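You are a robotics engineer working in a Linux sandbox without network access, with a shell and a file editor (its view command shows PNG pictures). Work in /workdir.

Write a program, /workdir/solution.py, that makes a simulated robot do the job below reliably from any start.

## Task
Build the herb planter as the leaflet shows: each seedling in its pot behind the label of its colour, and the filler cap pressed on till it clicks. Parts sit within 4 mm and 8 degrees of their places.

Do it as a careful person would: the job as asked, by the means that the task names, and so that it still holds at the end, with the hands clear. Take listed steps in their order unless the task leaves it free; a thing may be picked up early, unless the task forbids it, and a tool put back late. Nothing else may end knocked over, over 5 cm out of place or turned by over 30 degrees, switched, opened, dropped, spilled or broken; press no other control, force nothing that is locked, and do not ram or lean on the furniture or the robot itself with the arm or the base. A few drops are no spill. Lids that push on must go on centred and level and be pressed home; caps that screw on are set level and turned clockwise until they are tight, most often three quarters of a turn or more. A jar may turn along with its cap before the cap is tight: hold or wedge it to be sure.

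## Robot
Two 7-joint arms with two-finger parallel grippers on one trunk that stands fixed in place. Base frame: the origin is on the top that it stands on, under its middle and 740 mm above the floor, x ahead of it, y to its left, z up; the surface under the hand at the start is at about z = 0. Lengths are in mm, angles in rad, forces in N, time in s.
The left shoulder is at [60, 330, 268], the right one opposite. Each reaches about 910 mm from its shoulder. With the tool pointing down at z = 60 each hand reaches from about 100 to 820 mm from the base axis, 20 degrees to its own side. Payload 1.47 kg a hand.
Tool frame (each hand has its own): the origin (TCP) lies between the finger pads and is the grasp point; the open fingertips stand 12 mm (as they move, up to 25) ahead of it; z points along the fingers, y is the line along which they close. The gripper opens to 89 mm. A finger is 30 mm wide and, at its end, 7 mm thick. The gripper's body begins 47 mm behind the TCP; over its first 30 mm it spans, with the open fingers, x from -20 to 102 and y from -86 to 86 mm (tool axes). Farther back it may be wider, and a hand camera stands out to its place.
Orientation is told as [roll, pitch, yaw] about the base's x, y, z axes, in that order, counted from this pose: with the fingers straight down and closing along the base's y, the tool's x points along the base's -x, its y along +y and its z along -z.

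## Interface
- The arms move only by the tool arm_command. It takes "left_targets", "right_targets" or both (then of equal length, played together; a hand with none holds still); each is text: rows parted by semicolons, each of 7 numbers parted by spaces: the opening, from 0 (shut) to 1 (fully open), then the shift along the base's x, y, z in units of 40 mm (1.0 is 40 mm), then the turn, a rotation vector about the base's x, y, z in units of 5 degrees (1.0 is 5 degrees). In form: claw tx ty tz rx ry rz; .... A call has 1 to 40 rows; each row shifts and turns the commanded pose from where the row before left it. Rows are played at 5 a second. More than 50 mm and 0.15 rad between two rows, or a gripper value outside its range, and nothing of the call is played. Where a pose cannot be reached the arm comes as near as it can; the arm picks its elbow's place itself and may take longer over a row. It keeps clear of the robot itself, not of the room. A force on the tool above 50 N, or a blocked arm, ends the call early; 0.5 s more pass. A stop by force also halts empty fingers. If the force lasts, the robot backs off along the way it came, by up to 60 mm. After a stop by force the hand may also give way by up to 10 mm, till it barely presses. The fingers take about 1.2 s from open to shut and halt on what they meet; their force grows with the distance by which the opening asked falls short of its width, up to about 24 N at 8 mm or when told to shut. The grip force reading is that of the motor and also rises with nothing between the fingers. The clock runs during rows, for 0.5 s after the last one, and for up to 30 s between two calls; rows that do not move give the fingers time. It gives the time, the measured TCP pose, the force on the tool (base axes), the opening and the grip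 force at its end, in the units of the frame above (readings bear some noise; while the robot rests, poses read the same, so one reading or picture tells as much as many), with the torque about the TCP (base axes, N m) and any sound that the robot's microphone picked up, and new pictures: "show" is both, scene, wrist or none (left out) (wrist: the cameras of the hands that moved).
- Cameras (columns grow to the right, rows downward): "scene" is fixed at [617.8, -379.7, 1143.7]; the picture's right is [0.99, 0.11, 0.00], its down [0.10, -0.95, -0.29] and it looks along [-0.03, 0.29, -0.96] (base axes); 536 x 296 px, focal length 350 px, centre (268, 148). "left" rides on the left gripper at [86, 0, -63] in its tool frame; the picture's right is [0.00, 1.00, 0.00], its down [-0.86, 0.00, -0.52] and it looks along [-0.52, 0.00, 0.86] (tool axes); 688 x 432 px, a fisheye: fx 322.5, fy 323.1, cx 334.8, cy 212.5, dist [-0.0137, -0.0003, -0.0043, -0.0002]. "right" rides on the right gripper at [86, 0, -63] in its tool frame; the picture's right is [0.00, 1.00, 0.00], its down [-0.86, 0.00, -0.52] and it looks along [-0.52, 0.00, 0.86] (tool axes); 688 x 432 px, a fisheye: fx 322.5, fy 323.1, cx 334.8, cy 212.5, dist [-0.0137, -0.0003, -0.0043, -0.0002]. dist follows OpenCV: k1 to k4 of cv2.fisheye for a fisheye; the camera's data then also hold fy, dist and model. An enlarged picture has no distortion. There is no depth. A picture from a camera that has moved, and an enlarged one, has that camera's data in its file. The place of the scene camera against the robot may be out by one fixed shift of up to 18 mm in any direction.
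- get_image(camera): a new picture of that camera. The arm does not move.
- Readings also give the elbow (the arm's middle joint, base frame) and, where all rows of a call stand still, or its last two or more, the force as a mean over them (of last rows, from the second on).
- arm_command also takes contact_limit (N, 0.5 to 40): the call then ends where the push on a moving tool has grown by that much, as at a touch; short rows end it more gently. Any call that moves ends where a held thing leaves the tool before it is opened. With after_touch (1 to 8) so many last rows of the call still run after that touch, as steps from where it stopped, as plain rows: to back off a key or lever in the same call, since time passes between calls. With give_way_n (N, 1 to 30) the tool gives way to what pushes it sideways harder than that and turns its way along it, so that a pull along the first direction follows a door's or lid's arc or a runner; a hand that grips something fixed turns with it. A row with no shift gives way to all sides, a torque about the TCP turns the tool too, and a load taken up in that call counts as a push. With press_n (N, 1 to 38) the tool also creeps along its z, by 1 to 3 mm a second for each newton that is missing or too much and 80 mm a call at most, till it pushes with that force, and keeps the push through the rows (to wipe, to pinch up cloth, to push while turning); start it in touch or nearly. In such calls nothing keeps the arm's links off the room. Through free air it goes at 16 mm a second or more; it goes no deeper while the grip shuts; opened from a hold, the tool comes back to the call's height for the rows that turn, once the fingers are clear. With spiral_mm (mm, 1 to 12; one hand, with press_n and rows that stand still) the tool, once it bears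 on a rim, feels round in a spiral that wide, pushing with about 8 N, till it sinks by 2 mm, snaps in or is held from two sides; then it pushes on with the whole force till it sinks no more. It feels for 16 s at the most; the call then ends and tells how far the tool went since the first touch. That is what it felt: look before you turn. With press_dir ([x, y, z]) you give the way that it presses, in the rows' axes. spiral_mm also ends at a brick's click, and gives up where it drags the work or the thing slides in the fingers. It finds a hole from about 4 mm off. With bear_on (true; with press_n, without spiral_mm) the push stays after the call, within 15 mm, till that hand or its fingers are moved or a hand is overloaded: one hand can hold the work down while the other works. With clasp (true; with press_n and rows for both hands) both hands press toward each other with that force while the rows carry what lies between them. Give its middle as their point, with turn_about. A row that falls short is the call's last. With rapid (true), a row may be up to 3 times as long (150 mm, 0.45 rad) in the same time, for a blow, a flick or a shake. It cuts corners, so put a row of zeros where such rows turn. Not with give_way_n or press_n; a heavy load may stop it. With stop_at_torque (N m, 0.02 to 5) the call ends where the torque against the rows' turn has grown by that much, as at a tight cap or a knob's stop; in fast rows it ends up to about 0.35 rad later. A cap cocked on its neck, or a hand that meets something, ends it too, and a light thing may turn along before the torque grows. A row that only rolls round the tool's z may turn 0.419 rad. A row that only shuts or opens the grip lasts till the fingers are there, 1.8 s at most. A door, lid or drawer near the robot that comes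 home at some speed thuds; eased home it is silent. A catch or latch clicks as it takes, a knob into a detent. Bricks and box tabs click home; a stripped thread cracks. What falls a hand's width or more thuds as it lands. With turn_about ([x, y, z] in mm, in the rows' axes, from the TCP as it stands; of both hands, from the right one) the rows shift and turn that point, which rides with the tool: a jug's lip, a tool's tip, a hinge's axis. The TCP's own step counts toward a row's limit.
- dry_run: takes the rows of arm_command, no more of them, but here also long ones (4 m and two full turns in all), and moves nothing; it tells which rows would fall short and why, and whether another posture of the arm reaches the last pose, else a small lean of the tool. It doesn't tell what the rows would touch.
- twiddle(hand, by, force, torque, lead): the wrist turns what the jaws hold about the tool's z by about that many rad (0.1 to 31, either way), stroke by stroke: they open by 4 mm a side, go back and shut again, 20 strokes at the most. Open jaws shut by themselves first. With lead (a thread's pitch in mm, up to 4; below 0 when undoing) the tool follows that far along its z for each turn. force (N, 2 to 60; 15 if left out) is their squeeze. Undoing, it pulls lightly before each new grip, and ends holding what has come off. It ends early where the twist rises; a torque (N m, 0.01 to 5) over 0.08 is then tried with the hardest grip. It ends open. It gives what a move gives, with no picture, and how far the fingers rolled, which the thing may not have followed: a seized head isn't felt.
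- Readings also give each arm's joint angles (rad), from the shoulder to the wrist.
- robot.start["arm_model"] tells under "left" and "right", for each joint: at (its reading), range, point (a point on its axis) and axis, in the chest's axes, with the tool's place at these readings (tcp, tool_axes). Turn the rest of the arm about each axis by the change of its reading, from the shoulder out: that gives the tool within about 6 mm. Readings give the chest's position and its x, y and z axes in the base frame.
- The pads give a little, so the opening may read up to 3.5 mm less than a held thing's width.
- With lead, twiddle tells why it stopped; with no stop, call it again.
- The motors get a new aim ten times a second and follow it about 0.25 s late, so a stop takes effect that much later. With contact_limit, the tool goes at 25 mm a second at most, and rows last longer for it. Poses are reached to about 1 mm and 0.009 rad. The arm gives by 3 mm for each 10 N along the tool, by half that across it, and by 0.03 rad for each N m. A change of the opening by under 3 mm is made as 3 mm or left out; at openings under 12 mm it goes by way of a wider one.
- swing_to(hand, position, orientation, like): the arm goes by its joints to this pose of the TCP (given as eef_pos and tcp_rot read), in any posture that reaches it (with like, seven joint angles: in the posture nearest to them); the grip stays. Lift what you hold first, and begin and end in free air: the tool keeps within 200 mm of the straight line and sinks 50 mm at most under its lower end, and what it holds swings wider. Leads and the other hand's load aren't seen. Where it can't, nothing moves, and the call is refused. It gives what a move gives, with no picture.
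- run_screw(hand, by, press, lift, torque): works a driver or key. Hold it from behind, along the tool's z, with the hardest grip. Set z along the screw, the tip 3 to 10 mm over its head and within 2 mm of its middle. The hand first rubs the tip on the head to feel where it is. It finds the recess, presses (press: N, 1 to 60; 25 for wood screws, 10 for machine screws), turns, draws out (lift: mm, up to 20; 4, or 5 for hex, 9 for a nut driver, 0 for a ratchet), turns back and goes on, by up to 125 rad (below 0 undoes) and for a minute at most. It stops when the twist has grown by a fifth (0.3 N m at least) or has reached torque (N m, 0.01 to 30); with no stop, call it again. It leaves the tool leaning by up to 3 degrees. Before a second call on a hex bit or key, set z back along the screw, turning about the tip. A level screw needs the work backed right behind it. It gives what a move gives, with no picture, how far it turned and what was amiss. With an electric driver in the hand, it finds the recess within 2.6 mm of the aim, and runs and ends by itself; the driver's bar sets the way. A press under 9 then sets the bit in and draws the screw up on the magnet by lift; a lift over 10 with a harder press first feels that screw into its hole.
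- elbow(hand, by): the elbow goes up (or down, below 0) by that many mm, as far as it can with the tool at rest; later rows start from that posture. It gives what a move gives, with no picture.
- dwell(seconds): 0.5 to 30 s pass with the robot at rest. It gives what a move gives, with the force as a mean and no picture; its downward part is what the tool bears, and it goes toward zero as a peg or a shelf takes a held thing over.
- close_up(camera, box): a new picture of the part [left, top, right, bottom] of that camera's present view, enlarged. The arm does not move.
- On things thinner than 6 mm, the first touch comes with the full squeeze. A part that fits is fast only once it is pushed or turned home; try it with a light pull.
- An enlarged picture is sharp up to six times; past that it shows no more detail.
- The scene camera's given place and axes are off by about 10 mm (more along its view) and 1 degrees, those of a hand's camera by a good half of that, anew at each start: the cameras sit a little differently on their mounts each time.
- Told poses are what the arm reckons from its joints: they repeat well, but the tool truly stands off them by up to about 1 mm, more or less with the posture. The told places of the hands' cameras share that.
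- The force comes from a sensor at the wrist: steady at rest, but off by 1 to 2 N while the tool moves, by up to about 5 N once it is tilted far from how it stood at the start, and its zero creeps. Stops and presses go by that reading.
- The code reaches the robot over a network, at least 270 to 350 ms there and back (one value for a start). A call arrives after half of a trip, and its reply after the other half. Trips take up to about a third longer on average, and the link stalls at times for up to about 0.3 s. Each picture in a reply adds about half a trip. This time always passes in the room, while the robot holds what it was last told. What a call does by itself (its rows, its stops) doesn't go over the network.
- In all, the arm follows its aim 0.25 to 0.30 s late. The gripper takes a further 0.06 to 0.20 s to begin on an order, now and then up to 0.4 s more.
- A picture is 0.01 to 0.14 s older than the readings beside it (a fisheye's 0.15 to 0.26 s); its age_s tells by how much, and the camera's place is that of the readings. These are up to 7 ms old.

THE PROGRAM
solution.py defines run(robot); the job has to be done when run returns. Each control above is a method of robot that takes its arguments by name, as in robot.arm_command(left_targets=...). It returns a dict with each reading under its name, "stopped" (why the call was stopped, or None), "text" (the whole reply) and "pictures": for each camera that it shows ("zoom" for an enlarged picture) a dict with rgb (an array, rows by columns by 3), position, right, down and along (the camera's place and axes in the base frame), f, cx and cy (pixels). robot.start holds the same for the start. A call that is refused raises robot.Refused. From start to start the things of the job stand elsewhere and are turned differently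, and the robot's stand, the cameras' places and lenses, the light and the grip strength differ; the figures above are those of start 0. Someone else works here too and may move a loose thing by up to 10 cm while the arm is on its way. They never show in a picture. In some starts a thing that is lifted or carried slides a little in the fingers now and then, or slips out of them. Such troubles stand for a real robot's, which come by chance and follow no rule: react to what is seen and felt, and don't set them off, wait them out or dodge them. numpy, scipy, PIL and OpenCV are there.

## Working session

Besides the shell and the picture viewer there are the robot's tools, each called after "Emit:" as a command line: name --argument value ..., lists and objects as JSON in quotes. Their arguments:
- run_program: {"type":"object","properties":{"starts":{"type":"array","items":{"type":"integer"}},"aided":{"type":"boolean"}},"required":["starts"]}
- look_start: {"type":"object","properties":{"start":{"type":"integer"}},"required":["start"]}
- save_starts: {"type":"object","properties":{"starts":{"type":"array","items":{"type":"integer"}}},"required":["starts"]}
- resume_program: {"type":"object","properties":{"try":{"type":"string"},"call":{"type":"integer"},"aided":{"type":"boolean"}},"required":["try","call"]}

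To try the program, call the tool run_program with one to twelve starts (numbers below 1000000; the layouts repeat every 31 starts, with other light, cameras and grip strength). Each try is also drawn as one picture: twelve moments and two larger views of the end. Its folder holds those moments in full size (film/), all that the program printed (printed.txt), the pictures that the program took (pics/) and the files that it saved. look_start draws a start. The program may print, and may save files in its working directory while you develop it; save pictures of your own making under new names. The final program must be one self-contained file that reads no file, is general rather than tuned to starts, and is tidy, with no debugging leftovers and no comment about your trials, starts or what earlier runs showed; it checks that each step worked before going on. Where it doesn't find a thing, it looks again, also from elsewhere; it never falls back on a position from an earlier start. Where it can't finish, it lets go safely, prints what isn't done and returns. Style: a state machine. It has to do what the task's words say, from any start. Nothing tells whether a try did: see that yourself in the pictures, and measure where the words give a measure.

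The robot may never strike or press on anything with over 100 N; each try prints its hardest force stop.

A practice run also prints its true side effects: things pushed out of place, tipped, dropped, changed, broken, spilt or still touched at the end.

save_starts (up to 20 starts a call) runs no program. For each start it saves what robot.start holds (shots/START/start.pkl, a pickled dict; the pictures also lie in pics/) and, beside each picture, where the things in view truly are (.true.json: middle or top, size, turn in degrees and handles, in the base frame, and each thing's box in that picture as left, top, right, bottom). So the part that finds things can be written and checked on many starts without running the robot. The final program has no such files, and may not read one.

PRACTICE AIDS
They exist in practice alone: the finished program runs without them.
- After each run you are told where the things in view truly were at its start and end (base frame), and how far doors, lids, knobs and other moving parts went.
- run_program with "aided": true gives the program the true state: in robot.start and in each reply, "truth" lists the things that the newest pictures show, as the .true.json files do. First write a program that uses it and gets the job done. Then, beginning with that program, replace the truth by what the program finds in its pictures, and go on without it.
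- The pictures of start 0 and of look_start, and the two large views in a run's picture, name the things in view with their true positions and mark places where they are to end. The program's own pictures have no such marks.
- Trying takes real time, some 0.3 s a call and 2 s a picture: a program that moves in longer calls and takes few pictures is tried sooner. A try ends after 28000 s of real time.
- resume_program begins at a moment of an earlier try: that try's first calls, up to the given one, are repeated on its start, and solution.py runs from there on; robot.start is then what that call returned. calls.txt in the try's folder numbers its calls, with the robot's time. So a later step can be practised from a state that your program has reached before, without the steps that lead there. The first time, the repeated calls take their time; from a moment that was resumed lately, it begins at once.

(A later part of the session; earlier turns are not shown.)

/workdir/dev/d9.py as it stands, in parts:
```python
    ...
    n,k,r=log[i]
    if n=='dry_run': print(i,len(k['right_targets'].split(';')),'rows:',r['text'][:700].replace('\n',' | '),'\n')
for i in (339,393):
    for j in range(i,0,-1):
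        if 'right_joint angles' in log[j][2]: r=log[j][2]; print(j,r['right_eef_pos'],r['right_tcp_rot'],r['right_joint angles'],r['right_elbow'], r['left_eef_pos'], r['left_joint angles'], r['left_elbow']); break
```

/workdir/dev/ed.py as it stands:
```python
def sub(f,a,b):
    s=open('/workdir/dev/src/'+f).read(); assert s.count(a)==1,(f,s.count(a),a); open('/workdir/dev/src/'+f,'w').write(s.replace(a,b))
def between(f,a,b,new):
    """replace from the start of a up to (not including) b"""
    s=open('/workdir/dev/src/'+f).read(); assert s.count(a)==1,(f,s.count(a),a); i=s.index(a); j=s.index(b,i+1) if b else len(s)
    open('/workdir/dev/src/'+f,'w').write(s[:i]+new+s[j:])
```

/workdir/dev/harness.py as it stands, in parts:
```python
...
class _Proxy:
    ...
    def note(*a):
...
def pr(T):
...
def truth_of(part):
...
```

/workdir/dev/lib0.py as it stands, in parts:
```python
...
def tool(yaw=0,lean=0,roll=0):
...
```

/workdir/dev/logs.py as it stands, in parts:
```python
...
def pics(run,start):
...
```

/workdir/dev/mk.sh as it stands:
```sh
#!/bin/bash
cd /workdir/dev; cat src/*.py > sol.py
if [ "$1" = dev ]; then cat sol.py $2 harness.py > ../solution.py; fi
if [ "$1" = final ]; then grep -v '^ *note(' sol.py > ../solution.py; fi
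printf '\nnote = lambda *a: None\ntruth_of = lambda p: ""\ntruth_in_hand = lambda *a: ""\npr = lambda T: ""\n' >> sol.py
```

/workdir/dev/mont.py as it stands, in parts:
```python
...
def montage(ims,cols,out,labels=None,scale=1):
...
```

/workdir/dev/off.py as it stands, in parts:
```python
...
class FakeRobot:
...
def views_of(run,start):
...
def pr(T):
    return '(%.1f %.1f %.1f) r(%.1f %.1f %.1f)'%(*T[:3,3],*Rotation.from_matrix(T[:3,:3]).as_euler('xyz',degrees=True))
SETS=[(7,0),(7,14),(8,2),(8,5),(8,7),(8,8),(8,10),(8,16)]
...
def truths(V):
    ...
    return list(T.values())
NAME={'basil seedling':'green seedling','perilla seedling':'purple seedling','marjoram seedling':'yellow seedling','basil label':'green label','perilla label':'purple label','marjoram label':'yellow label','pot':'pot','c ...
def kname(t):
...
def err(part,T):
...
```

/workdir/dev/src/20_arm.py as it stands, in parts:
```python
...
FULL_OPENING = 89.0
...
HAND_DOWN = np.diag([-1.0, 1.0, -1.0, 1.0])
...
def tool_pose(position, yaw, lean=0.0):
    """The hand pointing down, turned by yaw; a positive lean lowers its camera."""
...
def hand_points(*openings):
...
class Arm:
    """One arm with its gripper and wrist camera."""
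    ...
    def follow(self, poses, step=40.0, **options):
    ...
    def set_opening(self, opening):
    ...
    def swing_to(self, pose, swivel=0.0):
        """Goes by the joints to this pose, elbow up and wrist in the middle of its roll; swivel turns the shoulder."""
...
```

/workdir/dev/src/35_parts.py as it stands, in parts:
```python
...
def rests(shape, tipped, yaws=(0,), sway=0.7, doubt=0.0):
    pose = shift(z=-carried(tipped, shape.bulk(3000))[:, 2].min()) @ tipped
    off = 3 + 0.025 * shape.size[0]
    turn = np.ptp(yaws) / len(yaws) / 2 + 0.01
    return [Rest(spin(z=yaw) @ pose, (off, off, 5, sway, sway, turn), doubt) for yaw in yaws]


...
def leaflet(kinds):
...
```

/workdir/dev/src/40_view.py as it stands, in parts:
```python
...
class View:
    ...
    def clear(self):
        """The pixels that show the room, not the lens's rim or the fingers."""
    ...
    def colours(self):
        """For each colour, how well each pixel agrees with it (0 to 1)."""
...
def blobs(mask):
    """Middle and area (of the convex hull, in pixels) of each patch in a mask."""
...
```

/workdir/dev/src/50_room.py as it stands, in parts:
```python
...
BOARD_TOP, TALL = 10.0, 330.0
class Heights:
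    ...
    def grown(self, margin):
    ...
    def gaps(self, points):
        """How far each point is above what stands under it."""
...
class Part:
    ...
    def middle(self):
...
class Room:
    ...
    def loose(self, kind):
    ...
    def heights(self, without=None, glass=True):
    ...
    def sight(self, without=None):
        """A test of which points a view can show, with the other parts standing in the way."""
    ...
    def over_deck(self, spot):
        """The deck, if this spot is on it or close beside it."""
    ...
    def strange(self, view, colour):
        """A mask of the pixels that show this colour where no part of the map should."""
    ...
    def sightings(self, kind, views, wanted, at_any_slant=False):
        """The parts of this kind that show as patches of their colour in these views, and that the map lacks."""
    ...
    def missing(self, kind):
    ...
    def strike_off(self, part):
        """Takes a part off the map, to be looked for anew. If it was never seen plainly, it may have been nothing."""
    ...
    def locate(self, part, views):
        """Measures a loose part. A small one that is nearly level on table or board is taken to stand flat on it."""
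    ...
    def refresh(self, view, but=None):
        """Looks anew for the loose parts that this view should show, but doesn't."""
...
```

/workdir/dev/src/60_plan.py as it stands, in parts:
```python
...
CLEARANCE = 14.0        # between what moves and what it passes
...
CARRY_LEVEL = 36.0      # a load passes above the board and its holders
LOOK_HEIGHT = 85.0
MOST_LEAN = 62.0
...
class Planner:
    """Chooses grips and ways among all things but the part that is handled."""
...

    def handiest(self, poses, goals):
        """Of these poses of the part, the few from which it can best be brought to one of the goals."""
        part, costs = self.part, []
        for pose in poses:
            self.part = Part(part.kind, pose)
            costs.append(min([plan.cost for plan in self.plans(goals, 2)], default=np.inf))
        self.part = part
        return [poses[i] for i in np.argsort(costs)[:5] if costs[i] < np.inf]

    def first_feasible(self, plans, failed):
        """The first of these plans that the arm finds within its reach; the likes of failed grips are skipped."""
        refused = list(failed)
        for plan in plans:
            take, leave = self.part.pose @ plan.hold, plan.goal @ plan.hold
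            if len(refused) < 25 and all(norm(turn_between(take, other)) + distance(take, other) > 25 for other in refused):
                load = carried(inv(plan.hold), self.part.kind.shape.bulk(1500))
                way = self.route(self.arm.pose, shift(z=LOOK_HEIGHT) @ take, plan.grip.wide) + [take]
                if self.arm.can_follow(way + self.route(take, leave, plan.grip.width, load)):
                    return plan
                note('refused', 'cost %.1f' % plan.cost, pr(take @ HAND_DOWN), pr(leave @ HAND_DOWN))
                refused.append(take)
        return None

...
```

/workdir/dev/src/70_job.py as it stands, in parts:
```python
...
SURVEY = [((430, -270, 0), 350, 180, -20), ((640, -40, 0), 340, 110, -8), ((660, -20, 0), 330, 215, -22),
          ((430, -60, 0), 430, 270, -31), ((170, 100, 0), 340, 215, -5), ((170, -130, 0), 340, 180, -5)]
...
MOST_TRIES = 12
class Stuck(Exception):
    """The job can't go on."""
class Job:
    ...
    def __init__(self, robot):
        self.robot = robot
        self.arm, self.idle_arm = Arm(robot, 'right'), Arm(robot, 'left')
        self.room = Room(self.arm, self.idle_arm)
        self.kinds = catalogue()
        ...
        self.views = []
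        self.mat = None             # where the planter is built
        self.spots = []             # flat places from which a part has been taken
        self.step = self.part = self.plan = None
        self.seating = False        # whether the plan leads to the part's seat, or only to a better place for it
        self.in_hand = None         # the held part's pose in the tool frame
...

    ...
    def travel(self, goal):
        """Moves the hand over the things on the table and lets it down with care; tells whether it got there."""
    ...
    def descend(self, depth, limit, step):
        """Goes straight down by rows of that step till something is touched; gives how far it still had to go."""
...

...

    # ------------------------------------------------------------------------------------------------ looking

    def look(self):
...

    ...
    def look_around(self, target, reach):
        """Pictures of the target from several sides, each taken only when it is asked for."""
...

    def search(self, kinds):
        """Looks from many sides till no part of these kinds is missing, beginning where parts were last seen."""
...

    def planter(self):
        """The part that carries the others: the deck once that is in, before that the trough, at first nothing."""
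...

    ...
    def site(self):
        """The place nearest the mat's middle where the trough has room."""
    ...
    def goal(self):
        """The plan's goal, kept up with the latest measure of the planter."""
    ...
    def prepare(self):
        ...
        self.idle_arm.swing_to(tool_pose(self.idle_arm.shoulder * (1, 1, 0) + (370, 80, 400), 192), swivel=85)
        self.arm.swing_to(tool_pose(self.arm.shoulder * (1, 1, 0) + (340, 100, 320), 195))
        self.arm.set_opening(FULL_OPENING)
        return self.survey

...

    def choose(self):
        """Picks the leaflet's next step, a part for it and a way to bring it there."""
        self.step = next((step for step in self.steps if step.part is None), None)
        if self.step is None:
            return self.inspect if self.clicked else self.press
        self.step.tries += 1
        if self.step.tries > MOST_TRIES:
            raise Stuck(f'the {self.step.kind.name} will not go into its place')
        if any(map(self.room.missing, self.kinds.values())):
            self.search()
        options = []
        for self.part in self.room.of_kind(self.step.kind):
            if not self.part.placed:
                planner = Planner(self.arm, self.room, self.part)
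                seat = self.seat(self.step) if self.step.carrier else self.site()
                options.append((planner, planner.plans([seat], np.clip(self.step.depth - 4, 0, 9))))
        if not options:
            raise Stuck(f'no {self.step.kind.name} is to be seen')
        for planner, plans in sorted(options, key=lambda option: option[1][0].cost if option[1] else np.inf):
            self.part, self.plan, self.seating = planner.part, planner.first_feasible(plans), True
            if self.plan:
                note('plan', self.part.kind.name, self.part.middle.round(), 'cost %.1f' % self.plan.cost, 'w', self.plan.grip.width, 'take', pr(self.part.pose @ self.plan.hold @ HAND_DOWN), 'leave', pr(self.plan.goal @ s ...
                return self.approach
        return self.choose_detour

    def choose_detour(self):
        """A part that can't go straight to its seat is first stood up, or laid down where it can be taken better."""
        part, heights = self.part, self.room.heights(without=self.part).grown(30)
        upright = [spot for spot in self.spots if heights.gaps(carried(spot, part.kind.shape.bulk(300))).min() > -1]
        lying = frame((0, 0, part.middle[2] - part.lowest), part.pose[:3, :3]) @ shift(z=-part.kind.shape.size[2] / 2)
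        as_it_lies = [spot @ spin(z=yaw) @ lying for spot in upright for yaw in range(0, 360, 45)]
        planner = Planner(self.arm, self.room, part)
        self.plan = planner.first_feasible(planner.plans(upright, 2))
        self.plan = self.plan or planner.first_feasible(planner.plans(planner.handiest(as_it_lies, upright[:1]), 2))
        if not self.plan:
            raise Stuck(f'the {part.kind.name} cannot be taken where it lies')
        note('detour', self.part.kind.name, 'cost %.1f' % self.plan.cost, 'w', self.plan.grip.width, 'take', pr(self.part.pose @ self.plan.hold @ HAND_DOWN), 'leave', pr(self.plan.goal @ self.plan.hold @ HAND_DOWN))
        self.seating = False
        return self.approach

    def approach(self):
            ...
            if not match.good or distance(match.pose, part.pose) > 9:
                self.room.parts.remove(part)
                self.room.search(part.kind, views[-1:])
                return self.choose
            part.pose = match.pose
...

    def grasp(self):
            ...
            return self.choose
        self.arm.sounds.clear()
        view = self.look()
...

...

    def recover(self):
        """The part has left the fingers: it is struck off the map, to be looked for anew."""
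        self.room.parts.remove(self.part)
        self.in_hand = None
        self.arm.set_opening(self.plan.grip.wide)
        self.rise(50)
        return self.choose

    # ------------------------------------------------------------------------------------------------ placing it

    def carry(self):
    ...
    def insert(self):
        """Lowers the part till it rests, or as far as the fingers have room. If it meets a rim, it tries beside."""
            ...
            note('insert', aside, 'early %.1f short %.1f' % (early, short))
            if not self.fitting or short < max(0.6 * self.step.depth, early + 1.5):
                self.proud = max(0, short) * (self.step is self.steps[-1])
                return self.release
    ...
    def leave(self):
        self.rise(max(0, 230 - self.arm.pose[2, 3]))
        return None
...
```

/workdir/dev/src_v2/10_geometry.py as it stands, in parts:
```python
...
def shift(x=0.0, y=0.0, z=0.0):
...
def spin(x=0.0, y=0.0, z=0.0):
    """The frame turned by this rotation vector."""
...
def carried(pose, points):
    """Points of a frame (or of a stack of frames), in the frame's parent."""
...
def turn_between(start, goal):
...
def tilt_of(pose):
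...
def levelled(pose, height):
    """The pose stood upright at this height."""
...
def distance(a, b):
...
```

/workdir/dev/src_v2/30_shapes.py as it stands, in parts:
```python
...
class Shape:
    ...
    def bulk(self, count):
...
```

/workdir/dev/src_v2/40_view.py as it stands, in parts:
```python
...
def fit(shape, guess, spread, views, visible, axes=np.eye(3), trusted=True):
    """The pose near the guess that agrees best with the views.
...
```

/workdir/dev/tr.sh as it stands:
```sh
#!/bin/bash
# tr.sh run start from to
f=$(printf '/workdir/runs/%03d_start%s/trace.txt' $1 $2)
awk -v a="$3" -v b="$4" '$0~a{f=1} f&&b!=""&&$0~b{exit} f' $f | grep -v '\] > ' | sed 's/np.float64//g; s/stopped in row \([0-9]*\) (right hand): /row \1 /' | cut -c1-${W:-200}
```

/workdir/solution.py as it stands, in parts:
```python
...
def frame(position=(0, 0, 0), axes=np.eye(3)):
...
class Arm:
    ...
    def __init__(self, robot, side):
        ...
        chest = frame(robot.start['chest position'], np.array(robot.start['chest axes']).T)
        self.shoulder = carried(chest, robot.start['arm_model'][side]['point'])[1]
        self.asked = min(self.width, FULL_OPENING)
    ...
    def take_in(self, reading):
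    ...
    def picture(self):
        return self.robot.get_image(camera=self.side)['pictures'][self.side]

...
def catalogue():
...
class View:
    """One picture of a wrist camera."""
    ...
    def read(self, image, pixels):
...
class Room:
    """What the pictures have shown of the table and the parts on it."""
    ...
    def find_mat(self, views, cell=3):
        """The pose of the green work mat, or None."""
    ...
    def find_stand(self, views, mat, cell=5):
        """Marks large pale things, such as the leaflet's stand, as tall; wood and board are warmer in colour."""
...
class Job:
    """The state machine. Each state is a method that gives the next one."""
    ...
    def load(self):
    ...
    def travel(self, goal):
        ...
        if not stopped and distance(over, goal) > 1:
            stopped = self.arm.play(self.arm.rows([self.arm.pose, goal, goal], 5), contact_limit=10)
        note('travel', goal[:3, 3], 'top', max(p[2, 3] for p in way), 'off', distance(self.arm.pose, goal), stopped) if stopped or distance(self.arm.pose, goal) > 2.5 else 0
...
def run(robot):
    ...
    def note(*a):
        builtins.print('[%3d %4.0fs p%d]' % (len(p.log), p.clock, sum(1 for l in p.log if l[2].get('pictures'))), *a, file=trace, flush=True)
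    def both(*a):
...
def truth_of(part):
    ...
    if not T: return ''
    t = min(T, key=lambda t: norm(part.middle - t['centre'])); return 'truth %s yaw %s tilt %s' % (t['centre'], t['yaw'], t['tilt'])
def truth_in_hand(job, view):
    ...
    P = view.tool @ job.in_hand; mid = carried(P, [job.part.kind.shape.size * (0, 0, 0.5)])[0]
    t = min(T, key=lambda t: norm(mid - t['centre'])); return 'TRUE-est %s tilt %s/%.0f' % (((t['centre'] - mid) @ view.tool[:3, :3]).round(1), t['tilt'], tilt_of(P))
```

```bash
cd /workdir/dev && python3 - <<'E'
from ed import *
f='35_parts.py'
sub(f,"""    pose = shift(z=-carried(tipped, shape.bulk(3000))[:, 2].min()) @ tipped
""","""    centred = tipped @ shift(z=-shape.size[2] / 2)
    pose = shift(z=-carried(centred, shape.bulk(3000))[:, 2].min()) @ centred
""")
f='70_job.py'
sub(f,"""        self.spots = []             # flat places from which a part has been taken
""","""        self.spots = []             # flat places from which a part has been taken
        self.elusive = []           # kinds of which a whole search has left a part unfound
""")
between(f,"    def search(self, kinds):","    def planter(self):",'''    def lacking(self):
        """Whether a part has to be looked for."""
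        wanted = [kind for kind in self.kinds.values() if kind not in self.elusive]
        return not self.room.loose(self.step.kind) or any(map(self.room.missing, wanted))

''')
sub(f,"""    # ------------------------------------------------------------------------------------------------ looking
""","""    def go_home(self):
        \"\"\"Brings the arm into its usual posture, high over the table.\"\"\"
        self.rise(max(0, SAFE_LEVEL - self.arm.pose[2, 3]))
        self.arm.swing_to(tool_pose(self.arm.shoulder * (1, 1, 0) + (340, 100, 320), 195))
        self.arm.set_opening(FULL_OPENING)

    # ------------------------------------------------------------------------------------------------ looking
""")
sub(f,"""        self.arm.swing_to(tool_pose(self.arm.shoulder * (1, 1, 0) + (340, 100, 320), 195))
        self.arm.set_opening(FULL_OPENING)
        return self.survey""","""        self.go_home()
        return self.survey""")
sub(f,"self.rise(max(0, 230 - self.arm.pose[2, 3]))","self.rise(max(0, SAFE_LEVEL - self.arm.pose[2, 3]))")
sub('60_plan.py',"LOOK_HEIGHT = 85.0","SAFE_LEVEL = 230.0\nLOOK_HEIGHT = 85.0")
between(f,"    def choose(self):","        self.arm.sounds.clear()",'''    def choose(self):
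        """Picks the leaflet's next step, a part for it and a way to move it. A part astray on the deck goes first."""
        step = self.step = next((step for step in self.steps if step.part is None), None)
        if step is None:
            return self.inspect if self.clicked else self.press
        if self.lacking():
            return self.search
        step.tries += 1
        if step.tries > MOST_TRIES:
            raise Stuck(f'the {step.kind.name} will not go into its place')
        options = []
        for self.part in self.room.loose(step.kind):
            planner = Planner(self.arm, self.room, self.part)
            seat = self.seat(step) if step.carrier else self.site()
            plans = planner.plans([seat], np.clip(step.depth - 4, 0, 9))
            rank = not self.room.over_deck(self.part.middle), plans[0].cost if plans else np.inf
            options.append((rank, planner, seat, plans))
        for _, planner, seat, plans in sorted(options, key=lambda option: option[0]):
            direct = planner.first_feasible(plans, step.failed)
            self.part, self.seating = planner.part, direct is not None
            self.plan = direct or planner.detour(self.spots, seat, step.failed)
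            if self.plan:
                note('plan' if direct else 'detour', self.part.kind.name, self.part.middle.round(), 'cost %.1f' % self.plan.cost, 'w', self.plan.grip.width, 'take', pr(self.part.pose @ self.plan.hold @ HAND_DOWN), 'leave', pr(self.plan.goal @ self.plan.hold @ HAND_DOWN), len(plans))
                return self.approach
        return self.start_afresh

    def search(self):
        """Looks from many sides for the parts that the map lacks, beginning where parts were last seen."""
        room, self.arm.asked = self.room, FULL_OPENING
        targets = [part.middle * (1, 1, 0) for part in room.lost[::-1] if room.missing(part.kind)]
        room.lost.clear()
        for reach in (300, 390):
            for target in targets + [sight[0] for sight in SURVEY]:
                views = []
                for view in islice(self.look_around(target, reach), 4):
                    views.insert(0, view)
                    room.refresh(view)
                    for kind in self.kinds.values() if len(views) > 1 else ():
                        room.search(kind, views, at_any_slant=True)
                    if not self.lacking():
                        return self.choose
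            room.phantoms.clear()
        if not room.loose(self.step.kind):
            raise Stuck(f'no {self.step.kind.name} is to be seen')
        self.elusive = list(filter(room.missing, self.kinds.values()))
        return self.choose

    def start_afresh(self):
        """No grip was found: the arm takes its usual posture, and the parts are looked for anew."""
        self.go_home()
        self.step.failed, self.step.tries = (), self.step.tries + 1
        for part in self.room.loose(self.step.kind):
            self.room.strike_off(part)
        return self.choose

    def approach(self):
        """Looks at the part from above its grip and again from just over it, since it may have been moved."""
        part, plan, views = self.part, self.plan, []
        self.arm.asked = plan.grip.wide
        for close in (False, True):
            take = part.pose @ plan.hold
            top = carried(part.pose, part.kind.shape.bulk(3000))[:, 2].max()
            over = top + CLEARANCE - carried(take, hand_points(plan.grip.wide))[:, 2].min()
            if close:
                self.arm.follow([shift(z=over) @ take] * 3, 20)
            elif not self.travel(shift(z=max(LOOK_HEIGHT, over + 50)) @ take):
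                return self.back_off
            views.append(self.look())
            self.room.refresh(views[-1], but=part)
            match = self.room.locate(part, views[-1:])
            note('look', pr(match.pose), 'E%.2f C%.2f' % (match.edges, match.colours), truth_of(part))
            if not match.good or distance(match.pose, part.pose) > 9:
                self.room.strike_off(part)
                self.room.search(part.kind, views[-1:])
                return self.choose
            part.pose = match.pose
        part.pose, part.score = self.room.locate(part, views).pose, 1.0
        note('both', pr(part.pose))
        return self.grasp

    def back_off(self):
        """The grip has come to nothing, and another one will be tried."""
        self.step.failed += (self.part.pose @ self.plan.hold,)
        self.rise(50)
        return self.choose

    def grasp(self):
        part, grip, planner = self.part, self.plan.grip, Planner(self.arm, self.room, self.part)
        take = part.pose @ self.plan.hold
        rise = planner.rise(take, hand_points(grip.width, grip.wide), min(part.lowest, BOARD_TOP))
        if rise > 4:
            return self.choose
        take = shift(z=rise) @ take
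        self.arm.follow([shift(z=self.arm.pose[2, 3] - take[2, 3]) @ take] * 2)
        if self.descend(self.arm.pose[2, 3] - take[2, 3], 6, 5) > 2.5:
            return self.back_off
        self.arm.set_opening(grip.shut)
        note('shut', self.arm.width, self.arm.squeeze, 'F', self.arm.force, 'off', self.arm.pose[:3, 3] - take[:3, 3])
        if abs(self.arm.width - grip.width + 1) > 4:
            self.arm.set_opening(max(grip.wide, self.arm.width + 6))
            return self.back_off
        self.arm.slipped = False
''')
between(f,"    def recover(self):","    # ------------------------------------------------------------------------------------------------ placing it",'''    def recover(self):
        """The part has left the fingers. Unless it may have dropped into its seat, it is looked for anew."""
        self.part.pose, self.in_hand = self.arm.pose @ self.in_hand, None
        if norm((self.part.pose - self.goal())[:2, 3]) < 8:
            return self.release
        self.room.strike_off(self.part)
        self.arm.set_opening(self.plan.grip.wide)
        return self.choose

''')
sub(f,"""            if not self.fitting or short < max(0.6 * self.step.depth, early + 1.5):
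""","""            if self.arm.slipped or not self.fitting or short < max(0.6 * self.step.depth, early + 1.5):
""")
sub(f,"self.proud = max(0, short) * (self.step is self.steps[-1])","self.proud = np.clip(short, 0, 5.5) * (self.step is self.steps[-1])")
sub(f,"""        self.room.parts.remove(part)
        self.room.search(part.kind, views[::-1])
""","""        self.room.strike_off(part)
        self.room.search(part.kind, views[::-1], at_any_slant=True)
""")
f='60_plan.py'
between(f,"    def handiest(self, poses, goals):","    def first_feasible",'''    def detour(self, spots, seat, failed):
        """A plan to stand the part up on one of the spots, else to lay it down where it can be taken better."""
        kind, crowded = self.part.kind, self.heights.grown(30)
        free = [spot for spot in spots if crowded.gaps(carried(spot, kind.shape.bulk(300))).min() > -1]
        upright = free if kind.stands else []
        plan = self.first_feasible(self.plans(upright, 2), failed)
        if plan is None:
            lying = [rest.pose for rest in kind.rests if 70 < tilt_of(rest.pose) < 110]
            poses = [spot @ pose for spot in free[:2] + free[2:][-1:] for pose in lying[::len(lying) // 13 + 1]]
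            plan = self.first_feasible(self.plans(self.handiest(poses, [seat] + upright[:1]), 2), failed)
        return plan

    def handiest(self, poses, goals):
        """Of these poses of the part, the few from which it can best be brought to one of the goals."""
        part, costs = self.part, []
        for pose in poses:
            self.part = Part(part.kind, pose)
            costs.append(min([plan.cost for plan in self.plans(goals, 2)], default=np.inf))
        self.part = part
        return [poses[i] for i in np.argsort(costs)[:8] if costs[i] < np.inf]

''')
sub(f,"""        refused = list(failed)
        for plan in plans:
            take, leave = self.part.pose @ plan.hold, plan.goal @ plan.hold
            if len(refused) < 25 and all(norm(turn_between(take, other)) + distance(take, other) > 25 for other in refused):
""","""        refused = list(failed)
        for plan in plans:
            take, leave = self.part.pose @ plan.hold, plan.goal @ plan.hold
            unlike = [norm(turn_between(take, other)) + distance(take, other) > 25 for other in refused]
            if len(refused) < 30 and all(unlike):
""")
E
cat >> harness.py <<'E'
Arm.force = property(lambda s: np.array(s.reading[s.side + '_contact_force']))
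E
./mk.sh; python3 -c "import sol"; head -5 ../runs/015_start1/calls.txt; tail -3 ../runs/015_start1/calls.txt; tail -2 ../runs/015_start1/trace.txt; ls ../runs/015_start1 | head -20
```

```text
1 4.3 s swing_to
2 8.1 s swing_to
3 9.4 s arm_command
4 9.7 s dry_run
5 12.4 s arm_command
292 536.0 s arm_command
293 536.3 s get_image
294 547.0 s arm_command
[294  547s p94] Not done: cloche, green label, purple label, yellow label, gauge, cap, the cap's click
[294  547s p94] calls 294 clock 547.0 cpu 77
calls.txt
film
film.png
log.pkl
pics
printed.txt
solution.py
trace.txt
```

```bash
cd /workdir/dev && cat > harness.py <<'E'


# ---- development harness (not part of the final program)
import pickle as _pickle, traceback as _tb, time as _time, zlib as _zlib, base64 as _b64
DROP = globals().get('DROP', 0.0); SNAP = globals().get('SNAP'); ONLY = globals().get('ONLY')
class _Proxy:
    def __init__(s, robot):
        s._r = robot; s.start = dict(robot.start); s.Refused = robot.Refused; s.log = []; s.truth = robot.start.get('truth'); s.clock = 0
        s.job = None; s.state = None; s.drop_in = None; s.base = 0
        s.rng = np.random.default_rng(int(abs(robot.start.get('right_eef_pos', [1])[0]) * 1000) + globals().get('SEED', 0))
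    def raw(s, name, **k):
        try: r = getattr(s._r, name)(**k)
        except s._r.Refused as e:
            s.log.append((name, k, {'refused': str(e)})); print('   refused', name, str(e)[:150]); raise
        q = dict(r)
        if q.get('pictures'):
            q['pictures'] = {c: dict(p, rgb=cv2.imencode('.png', p['rgb'])[1]) for c, p in q['pictures'].items()}
        if r.get('truth') is not None and r.get('pictures'): s.truth = r['truth']
        s.clock = r.get('clock', s.clock)
        s.log.append((name, k, q)); return r
    def arm_command(s, **k):
        if s.drop_in is not None and s.state == 'carry' and 'right_targets' in k and 'contact_limit' not in k:
            rows = k['right_targets'].split('; '); r = int(s.drop_in * max(1, len(rows) - 3)); s.drop_in = None
            shut = rows[0].split()[0]; wide = '%.4f' % min(1, (s.job.plan.grip.width + 25) / 89)
            rows = rows[:r] + [wide + ' ' + row.split(' ', 1)[1] for row in rows[r:r + 2]] + [wide + ' 0 0 0 0 0 0'] * 2
            a = s.raw('arm_command', right_targets='; '.join(rows))
            note('INJECTED drop', s.job.part.kind.name, a['right_eef_pos'])
            s.raw('arm_command', right_targets='; '.join([wide + ' 0 0 1 0 0 0'] * 2))
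            a = dict(s.raw('arm_command', right_targets='; '.join([shut + ' 0 0 0 0 0 0'] * 2)))
            a['stopped'] = 'the held thing left the tool'; return a
        return s.raw('arm_command', **k)
    def __getattr__(s, name):
        return lambda **k: s.raw(name, **k)
def _snap(j):
    parts = j.room.parts + j.room.lost + j.room.phantoms
    return _zlib.compress(_pickle.dumps(dict(start={k: v for k, v in PROXY.start.items() if k not in ('pictures', 'truth')}, parts=[(p.kind.name, p.pose, p.score, p.placed) for p in parts], n=(len(j.room.parts), len(j.room.lost)),
        steps=[(parts.index(t.part) if t.part in parts else None, t.tries, t.inspected, t.failed) for t in j.steps], fixed=j.room.fixed, mat=j.mat, spots=j.spots,
        mount=j.arm.mount_error, wb=j.arm.white_balance, asked=j.arm.asked, clicked=j.clicked, sounds=j.arm.sounds, pose=j.arm.pose, reading={k: v for k, v in j.arm.reading.items() if k not in ('pictures', 'truth')})))
def _restore(j, d):
    parts = [Part(j.kinds[n], *rest) for n, *rest in d['parts']]; a, b = d['n']
    j.room.parts, j.room.lost, j.room.phantoms, j.room.fixed = parts[:a], parts[a:a + b], parts[a + b:], d['fixed']
    for t, (i, t.tries, t.inspected, t.failed) in zip(j.steps, d['steps']): t.part = None if i is None else parts[i]
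    j.mat, j.spots, j.clicked = d['mat'], d['spots'], d['clicked']
    j.arm.mount_error, j.arm.white_balance, j.arm.asked, j.arm.sounds, j.arm.pose = d['mount'], d['wb'], d['asked'], d['sounds'], d['pose']
def run(robot):
    import builtins
    p = _Proxy(robot); globals()['PROXY'] = p; t0 = _time.process_time(); snaps = {}
    trace = open('trace.txt', 'w')
    def note(*a):
        if a[0] == '>':
            p.state = a[1]
            if a[1] == 'choose': snaps[p.base + len(p.log)] = _snap(p.job)
            if a[1] == 'lift':
                j = p.job; chance = DROP * (1 if j.step.tries == 1 else 0.25) * (0.3 if j.step in j.steps[:2] else 1)
                p.drop_in = p.rng.random() ** 0.7 if p.rng.random() < chance else None
        builtins.print('[%3d %4.0fs p%d]' % (p.base + len(p.log), p.clock, sum(1 for l in p.log if l[2].get('pictures'))), *a, file=trace, flush=True)
    def both(*a):
        note(*a); builtins.print(*a)
    globals()['note'] = note; globals()['print'] = both
    np.set_printoptions(suppress=True, precision=2, linewidth=160)
    try:
        if SNAP:
            d = _pickle.loads(_zlib.decompress(_b64.b64decode(SNAP[1]))); p.base = SNAP[0]
            p.start = {**d['start'], **d['reading'], **{k: v for k, v in p.start.items() if v is not None and k != 'arm_model'}}
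        p.job = Job(p)
        if SNAP: _restore(p.job, d); p.job.prepare = p.job.choose
        p.job.run()
    except Exception: both(_tb.format_exc())
    finally:
        both('calls', len(p.log), 'clock', p.clock, 'cpu', round(_time.process_time() - t0))
        _pickle.dump((dict(p.start), p.log), open('log.pkl', 'wb')); _pickle.dump(snaps, open('snaps.pkl', 'wb'))
def pr(T):
    return '(%.1f %.1f %.1f) r(%.1f %.1f %.1f)' % (*T[:3, 3], *Rotation.from_matrix(T[:3, :3]).as_euler('xyz', degrees=True))
_NAME = {'basil seedling':'green seedling','perilla seedling':'purple seedling','marjoram seedling':'yellow seedling','basil label':'green label','perilla label':'purple label','marjoram label':'yellow label','pot':'pot','cloche':'cloche','gauge':'gauge','cap':'cap','trough':'trough','deck':'deck'}
def truth_of(part):
    T = [t for t in (PROXY.truth or []) if any(k in t['name'] and v == part.kind.name for k, v in _NAME.items())]
    if not T: return ''
    t = min(T, key=lambda t: norm(part.middle - t['centre'])); return 'truth %s yaw %s tilt %s' % (t['centre'], t['yaw'], t['tilt'])
def truth_in_hand(job, view):
    T = [t for t in (PROXY.truth or []) if any(k in t['name'] and v == job.part.kind.name for k, v in _NAME.items())]
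    if not T: return ''
    P = view.tool @ job.in_hand; mid = carried(P, [job.part.kind.shape.size * (0, 0, 0.5)])[0]
    t = min(T, key=lambda t: norm(mid - t['centre'])); return 'TRUE-est %s tilt %s/%.0f' % (((t['centre'] - mid) @ view.tool[:3, :3]).round(1), t['tilt'], tilt_of(P))
Arm.force = property(lambda s: np.array(s.reading[s.side + '_contact_force']))
E
cat > mkresume.py <<'E'
# mkresume.py RUN START CALL [DROP] : builds ../solution.py to resume at the last choose at or before CALL
import pickle,sys,base64,os
run,start,call=map(int,sys.argv[1:4]); S=pickle.load(open(f'/workdir/runs/{run:03d}_start{start}/snaps.pkl','rb'))
c=max(k for k in S if k<=call)
open('/tmp/x_res.py','w').write(f"\nSNAP = ({c}, {base64.b64encode(S[c])!r})\nDROP = {sys.argv[4] if len(sys.argv)>4 else 0}\n")
os.system('/workdir/dev/mk.sh dev /tmp/x_res.py'); print('try',f'{run:03d}_start{start}','call',c)
E
cat >> off.py <<'E'
import re,zlib
def traced(run,start):
    tr=open(f'/workdir/runs/{run:03d}_start{start}/trace.txt').read(); arms,V=views_of(run,start)
    m=re.search(r'calibrated.*mount \((\S+) (\S+) (\S+)\) r\((\S+) (\S+) (\S+)\) \[(.*?)\]',tr)
    if m:
        g=[float(x) for x in m.groups()[:6]]
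        arms['right'].mount_error=frame(g[:3],Rotation.from_euler('xyz',g[3:],degrees=True).as_matrix()); arms['right'].white_balance=np.array([float(x) for x in m[7].split()])
    return arms,V
def snapshot(run,start,call):
    """job as it was at the last choose before that call, and all views"""
    S=pickle.load(open(f'/workdir/runs/{run:03d}_start{start}/snaps.pkl','rb')); d=pickle.loads(zlib.decompress(S[max(k for k in S if k<=call)]))
    j=Job(FakeRobot({**d['start'],**d['reading']}))
    parts = [Part(j.kinds[n], *rest) for n, *rest in d['parts']]; a, b = d['n']
    j.room.parts, j.room.lost, j.room.phantoms, j.room.fixed = parts[:a], parts[a:a + b], parts[a + b:], d['fixed']
    for t, (i, t.tries, t.inspected, t.failed) in zip(j.steps, d['steps']): t.part = None if i is None else parts[i]
    j.mat, j.spots, j.clicked = d['mat'], d['spots'], d['clicked']
    j.arm.mount_error, j.arm.white_balance, j.arm.asked, j.arm.pose = d['mount'], d['wb'], d['asked'], d['pose']
    j.step=next((t for t in j.steps if t.part is None),None)
    st,P=pics(run,start); V=[]; keep=j.arm.reading
    for p in P:
        j.arm.take_in(p['rd']); v=View(j.arm,p['pic']); v.truth=p['truth']; V.append(v)
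    j.arm.take_in(keep); j.arm.pose=d['pose']
    return j,V
def verbose():
    sol.note=lambda *a: print(*a); sol.pr=pr
E
cat > t9.py <<'E'
from off import *
verbose()
# initial mapping on recorded runs
for run,start in eval(sys.argv[1]):
    tr=open(f'/workdir/runs/{run:03d}_start{start}/trace.txt').read()
    n=int(re.search(r'p(\d+)\] calibrated',tr)[1])
    arms,V=traced(run,start); V=V[:n]; K=catalogue(); room=Room(arms['right'],arms['left']); T=truths(V)
    sol.note=lambda *a:None
    t0=time.time(); room.search(K['deck'],V[:6]); mat=room.find_mat(V[:6]); room.find_stand(V[:6],mat)
    for k in K.values(): room.search(k,V)
    out=[]
    for p in room.parts:
        e,t=err(p,T); 
        if e is None or norm(e)>3.5 or p.score<0.5: out.append((p.kind.name,None if e is None else e.round().tolist(),round(float(p.score),2),round(tilt_of(p.pose))))
    print(run,start,len(room.parts),'%.0fs'%(time.time()-t0),[k.name for k in K.values() if room.missing(k)],out,flush=True)
E
./mk.sh; python3 t9.py "[(15,14),(15,1),(15,3),(15,4),(15,5),(15,6),(13,0),(13,7)]"
```

```text
Traceback (most recent call last):
  File "/workdir/dev/t9.py", line 10, in <module>
    for k in K.values(): room.search(k,V)
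                         ~~~~~~~~~~~^^^^^
  File "/workdir/dev/sol.py", line 1036, in search
    self.parts += self.sightings(kind, views, self.missing(kind), at_any_slant)
                  ~~~~~~~~~~~~~~^^^^^^^^^^^^^^^^^^^^^^^^^^^^^^^^^^^^^^^^^^^^^^^
  File "/workdir/dev/sol.py", line 1020, in sightings
    if match.telling and self.has_room_for(part) and all(other.score < part.score for other in rivals):
                         ~~~~~~~~~~~~~~~~~^^^^^^
  File "/workdir/dev/sol.py", line 1044, in has_room_for
    others = self.parts + self.phantoms * (part.score < SURE)
                          ~~~~~~~~~~~~~~^~~~~~~~~~~~~~~~~~~~~
TypeError: can't multiply sequence by non-int of type 'numpy.bool'
```

```bash
cd /workdir/dev && python3 - <<'E'
from ed import *
sub('50_room.py',"others = self.parts + self.phantoms * (part.score < SURE)","others = self.parts if part.score > SURE else self.parts + self.phantoms")
E
./mk.sh; python3 t9.py "[(15,14),(15,1),(15,3),(15,4),(15,5),(15,6),(13,0),(13,7)]"
```

```text
15 14 16 49s [] [('pot', [-9.0, -0.0, -8.0], 0.58, 1), ('cloche', [1.0, -0.0, -1.0], 0.37, 91), ('purple label', [0.0, -1.0, 1.0], 0.45, 0)]
15 1 16 30s [] [('purple label', [-0.0, -0.0, 1.0], 0.48, 0)]
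15 3 16 27s [] [('pot', [-13.0, 4.0, -9.0], 0.56, 2), ('green label', [-1.0, 1.0, -0.0], 0.5, 0)]
15 4 16 35s [] [('purple label', [0.0, 1.0, -1.0], 0.41, 0)]
15 5 16 28s [] [('purple label', [-0.0, 0.0, -1.0], 0.49, 0)]
15 6 16 33s [] [('pot', [-2.0, 1.0, -6.0], 0.61, 1), ('gauge', [-0.0, -1.0, -1.0], 0.5, 1), ('purple label', [0.0, -1.0, -0.0], 0.47, 0)]
13 0 16 25s [] [('green label', [-1.0, 0.0, 0.0], 0.5, 0)]
13 7 16 30s [] [('green label', [-1.0, -0.0, -0.0], 0.47, 1)]
```

```bash
cd /workdir/dev && W=170 ./tr.sh 15 1 '^.2[78][0-9]' | head -30; cat > t10.py <<'E'
from off import *
verbose()
run,start=15,1
arms,V=traced(run,start); K=catalogue(); room=Room(arms['right'],arms['left'])
for v in V[89:94]: print([ (t['name'],t['centre'],t['tilt'],t['yaw']) for t in v.truth if 'cloche' in t['name'] or 'deck' in t['name']])
d=[t for t in V[92].truth if 'deck' in t['name']][0]
deck=shift(*d['centre'][:2],42)@spin(z=d['yaw']); print(pr(deck))
room.parts=[Part(K['trough'],levelled(deck,0),placed=True),Part(K['deck'],deck,placed=True)]
for s in leaflet(K)[2:10]: room.parts.append(Part(s.kind,deck@s.seat,placed=True))
for idx in ([92,91],[93,92,91],[93,92]):
    t0=time.time(); f=room.sightings(K['cloche'],[V[i] for i in idx],1,True); print(idx,[(p.middle,tilt_of(p.pose),p.score) for p in f],time.time()-t0)
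E
python3 t10.py
```

```text
[272  500s p88] look (100.9 145.3 4.0) r(-10.7 -0.3 0.1) E0.64 C0.57 truth [101.0, 153.0, 45.0] yaw -169.0 tilt 11
[274  503s p89] look (101.0 145.2 4.9) r(-11.2 -0.2 0.1) E0.68 C0.37 truth [101.0, 153.0, 45.0] yaw -169.0 tilt 11
[274  503s p89] both (101.1 145.2 4.4) r(-10.9 -0.4 0.1)
[276  507s p89] descend 27.3 left -0.2 F [-0.2  0.7  0.5]  None
[277  509s p89] shut 14.0 25.4 F [-0.6  1.8  1.7] off [0.38 0.18 0.33]
[278  509s p90] held (0.5 0.0 0.2) r(0.1 -0.3 -0.0) E0.61 C0.37 TRUE-est [ 0.2  0.1 -1.3] tilt 11/11
[280  512s p91] in hand still E0.60 C0.35 best E0.60 C0.35 (-0.0 -0.0 0.0) r(0.0 0.0 -0.0) w 14.0 24.6 TRUE-est [ 0.4  0.4 -1.3] tilt 11/11 
[281  517s p91] travel [ 476.39 -270.98  199.42] top 219.73075329530985 off 129.82097954586922 row 18 the held thing left the tool; the commanded pose is now the measured
[283  519s p92] in hand still E-0.13 C0.44 best E-0.13 C0.44 (-0.0 -0.0 -0.0) r(0.0 0.0 0.0) w 0.0 20.0 TRUE-est [-84.5  59.2  86.2] tilt 0/2 
[290  531s p93] search cloche 1 []
[293  536s p94] search cloche 1 [(array([790., 163.,  34.]), 91, (0.39))]
[293  536s p94] Cannot go on: the cloche cannot be taken where it lies
[294  547s p94] Not done: cloche, green label, purple label, yellow label, gauge, cap, the cap's click
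[294  547s p94] calls 294 clock 547.0 cpu 77
[('planter deck', [432.0, -281.0, 52.0], 0, -1.0), ('herb cloche', [101.0, 153.0, 45.0], 11, -169.0), ('herb cloche', [339.0, -266.0, 88.0], 0, -1.0), ('herb cloche', [408.0, -267.0, 88.0], 0, -1.0)]
[('planter deck', [432.0, -281.0, 52.0], 0, -1.0), ('herb cloche', [102.0, 153.0, 81.0], 11, -169.0), ('herb cloche', [339.0, -266.0, 88.0], 0, -1.0), ('herb cloche', [408.0, -267.0, 88.0], 0, -1.0)]
[('planter deck', [432.0, -281.0, 52.0], 0, -1.0), ('herb cloche', [373.0, -193.0, 47.0], 75, -170.0), ('herb cloche', [339.0, -266.0, 88.0], 0, -1.0), ('herb cloche', [408.0, -267.0, 88.0], 0, -1.0)]
[('planter deck', [432.0, -281.0, 52.0], 0, -1.0), ('herb cloche', [373.0, -193.0, 47.0], 75, -170.0), ('herb cloche', [339.0, -266.0, 88.0], 0, -1.0), ('herb cloche', [408.0, -267.0, 88.0], 0, -1.0)]
[('planter deck', [432.0, -281.0, 52.0], 0, -1.0), ('herb cloche', [373.0, -193.0, 47.0], 75, -170.0), ('herb cloche', [339.0, -266.0, 88.0], 0, -1.0), ('herb cloche', [408.0, -267.0, 88.0], 0, -1.0)]
(432.0 -281.0 42.0) r(0.0 0.0 -1.0)
search cloche 1 2 []
[92, 91] [] 4.950862169265747
search cloche 1 3 [(array([ 407., -274.,   36.]), 33, np.float64(0.42))]
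[93, 92, 91] [(array([ 406.99, -274.04,   35.67]), np.float64(33.244803141487715), np.float64(0.4175477481681051))] 10.239259481430054
search cloche 1 2 []
[93, 92] [] 2.6472084522247314
```

```bash
cd /workdir/dev && python3 logs.py 15 1 "[91,92,93]" 2 1.0
```

```text
(no output)
```

View /tmp/m1.png

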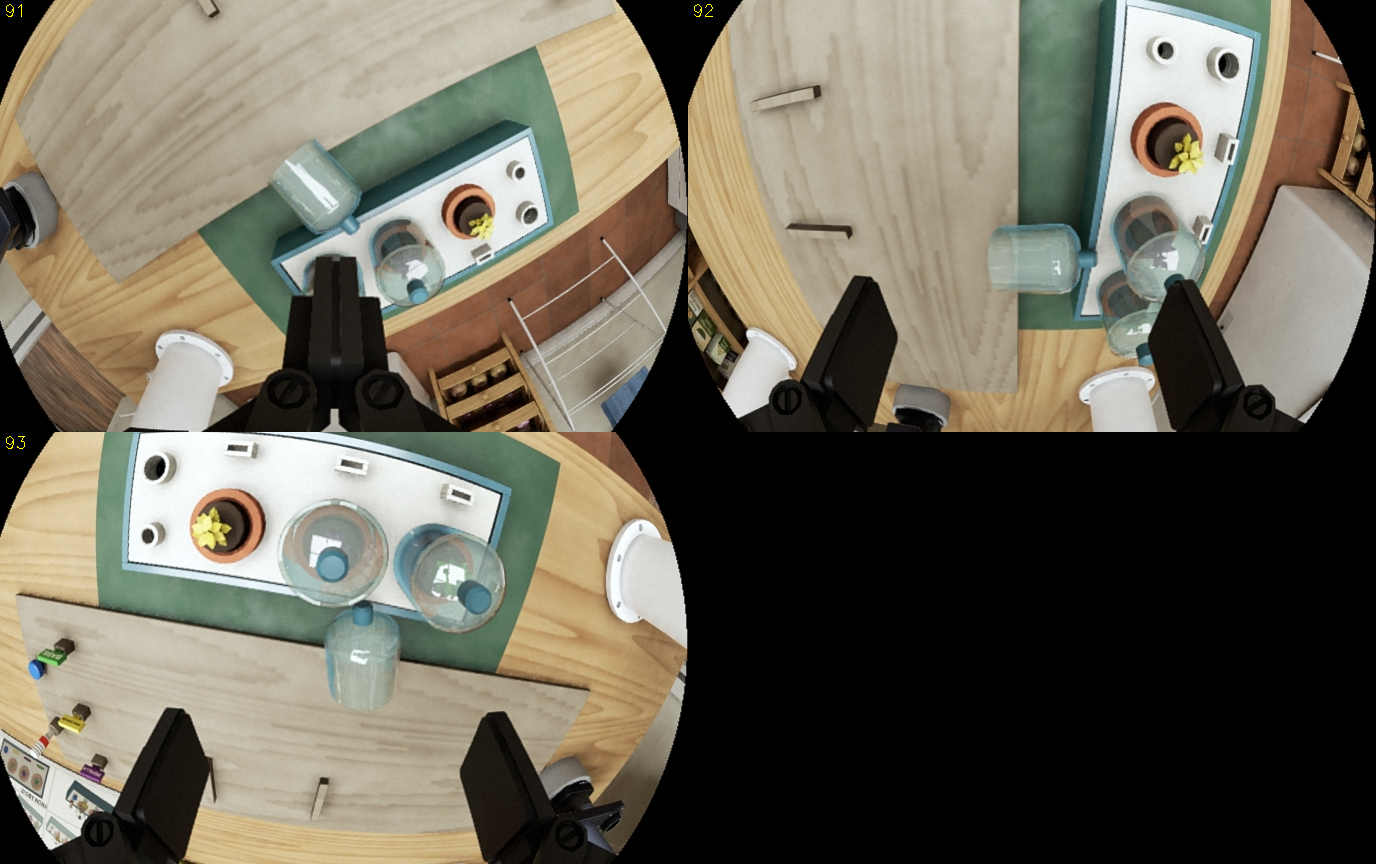

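```bash
cd /workdir/dev && cat > t10.py <<'E'
from off import *
verbose()
run,start=15,1
arms,V=traced(run,start); K=catalogue(); room=Room(arms['right'],arms['left'])
deck=fit(K['deck'].shape,shift(432,-281,42)@spin(z=-1),(2,2,.5,.2,.2,1),V[92:94],vis).pose
room.parts=[Part(K['trough'],levelled(deck,0),placed=True),Part(K['deck'],deck,placed=True)]
for s in leaflet(K)[2:10]: room.parts.append(Part(s.kind,deck@s.seat,placed=True))
if __name__=='__main__':
    ims=[]
    for v in V[91:94]:
        m=room.strange(v,'teal'); im=v.rgb.copy(); im[v.colours['teal']>.5]=(255,255,0); im[m>0]=(255,0,255); ims.append(im)
        print([(p.round(),round(a)) for p,a in blobs(m)])
    montage(ims,2,'/tmp/m1.png',[91,92,93],1)
    for idx in ([92,91],[93,92,91],[93,92]):
        t0=time.time(); f=room.sightings(K['cloche'],[V[i] for i in idx],1,True); print(idx,time.time()-t0)
E
python3 t10.py
```

```text
[(array([390., 245.]), 215), (array([375., 246.]), 324), (array([352., 231.]), 48), (array([330., 158.]), 160)]
[(array([425., 300.]), 16), (array([411., 299.]), 44), (array([441., 239.]), 66), (array([355., 230.]), 794), (array([430., 245.]), 348)]
[(array([ 81., 357.]), 110), (array([ 33., 239.]), 90), (array([330., 238.]), 208), (array([370., 190.]), 1110), (array([421., 123.]), 2826)]
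search cloche 1 2 [(array([ 406., -274.,   36.]), 33, np.float64(0.35))]
[92, 91] 5.0443198680877686
search cloche 1 3 [(array([ 405., -274.,   35.]), 33, np.float64(0.41))]
[93, 92, 91] 10.36869740486145
search cloche 1 2 []
[93, 92] 2.64410138130188
```

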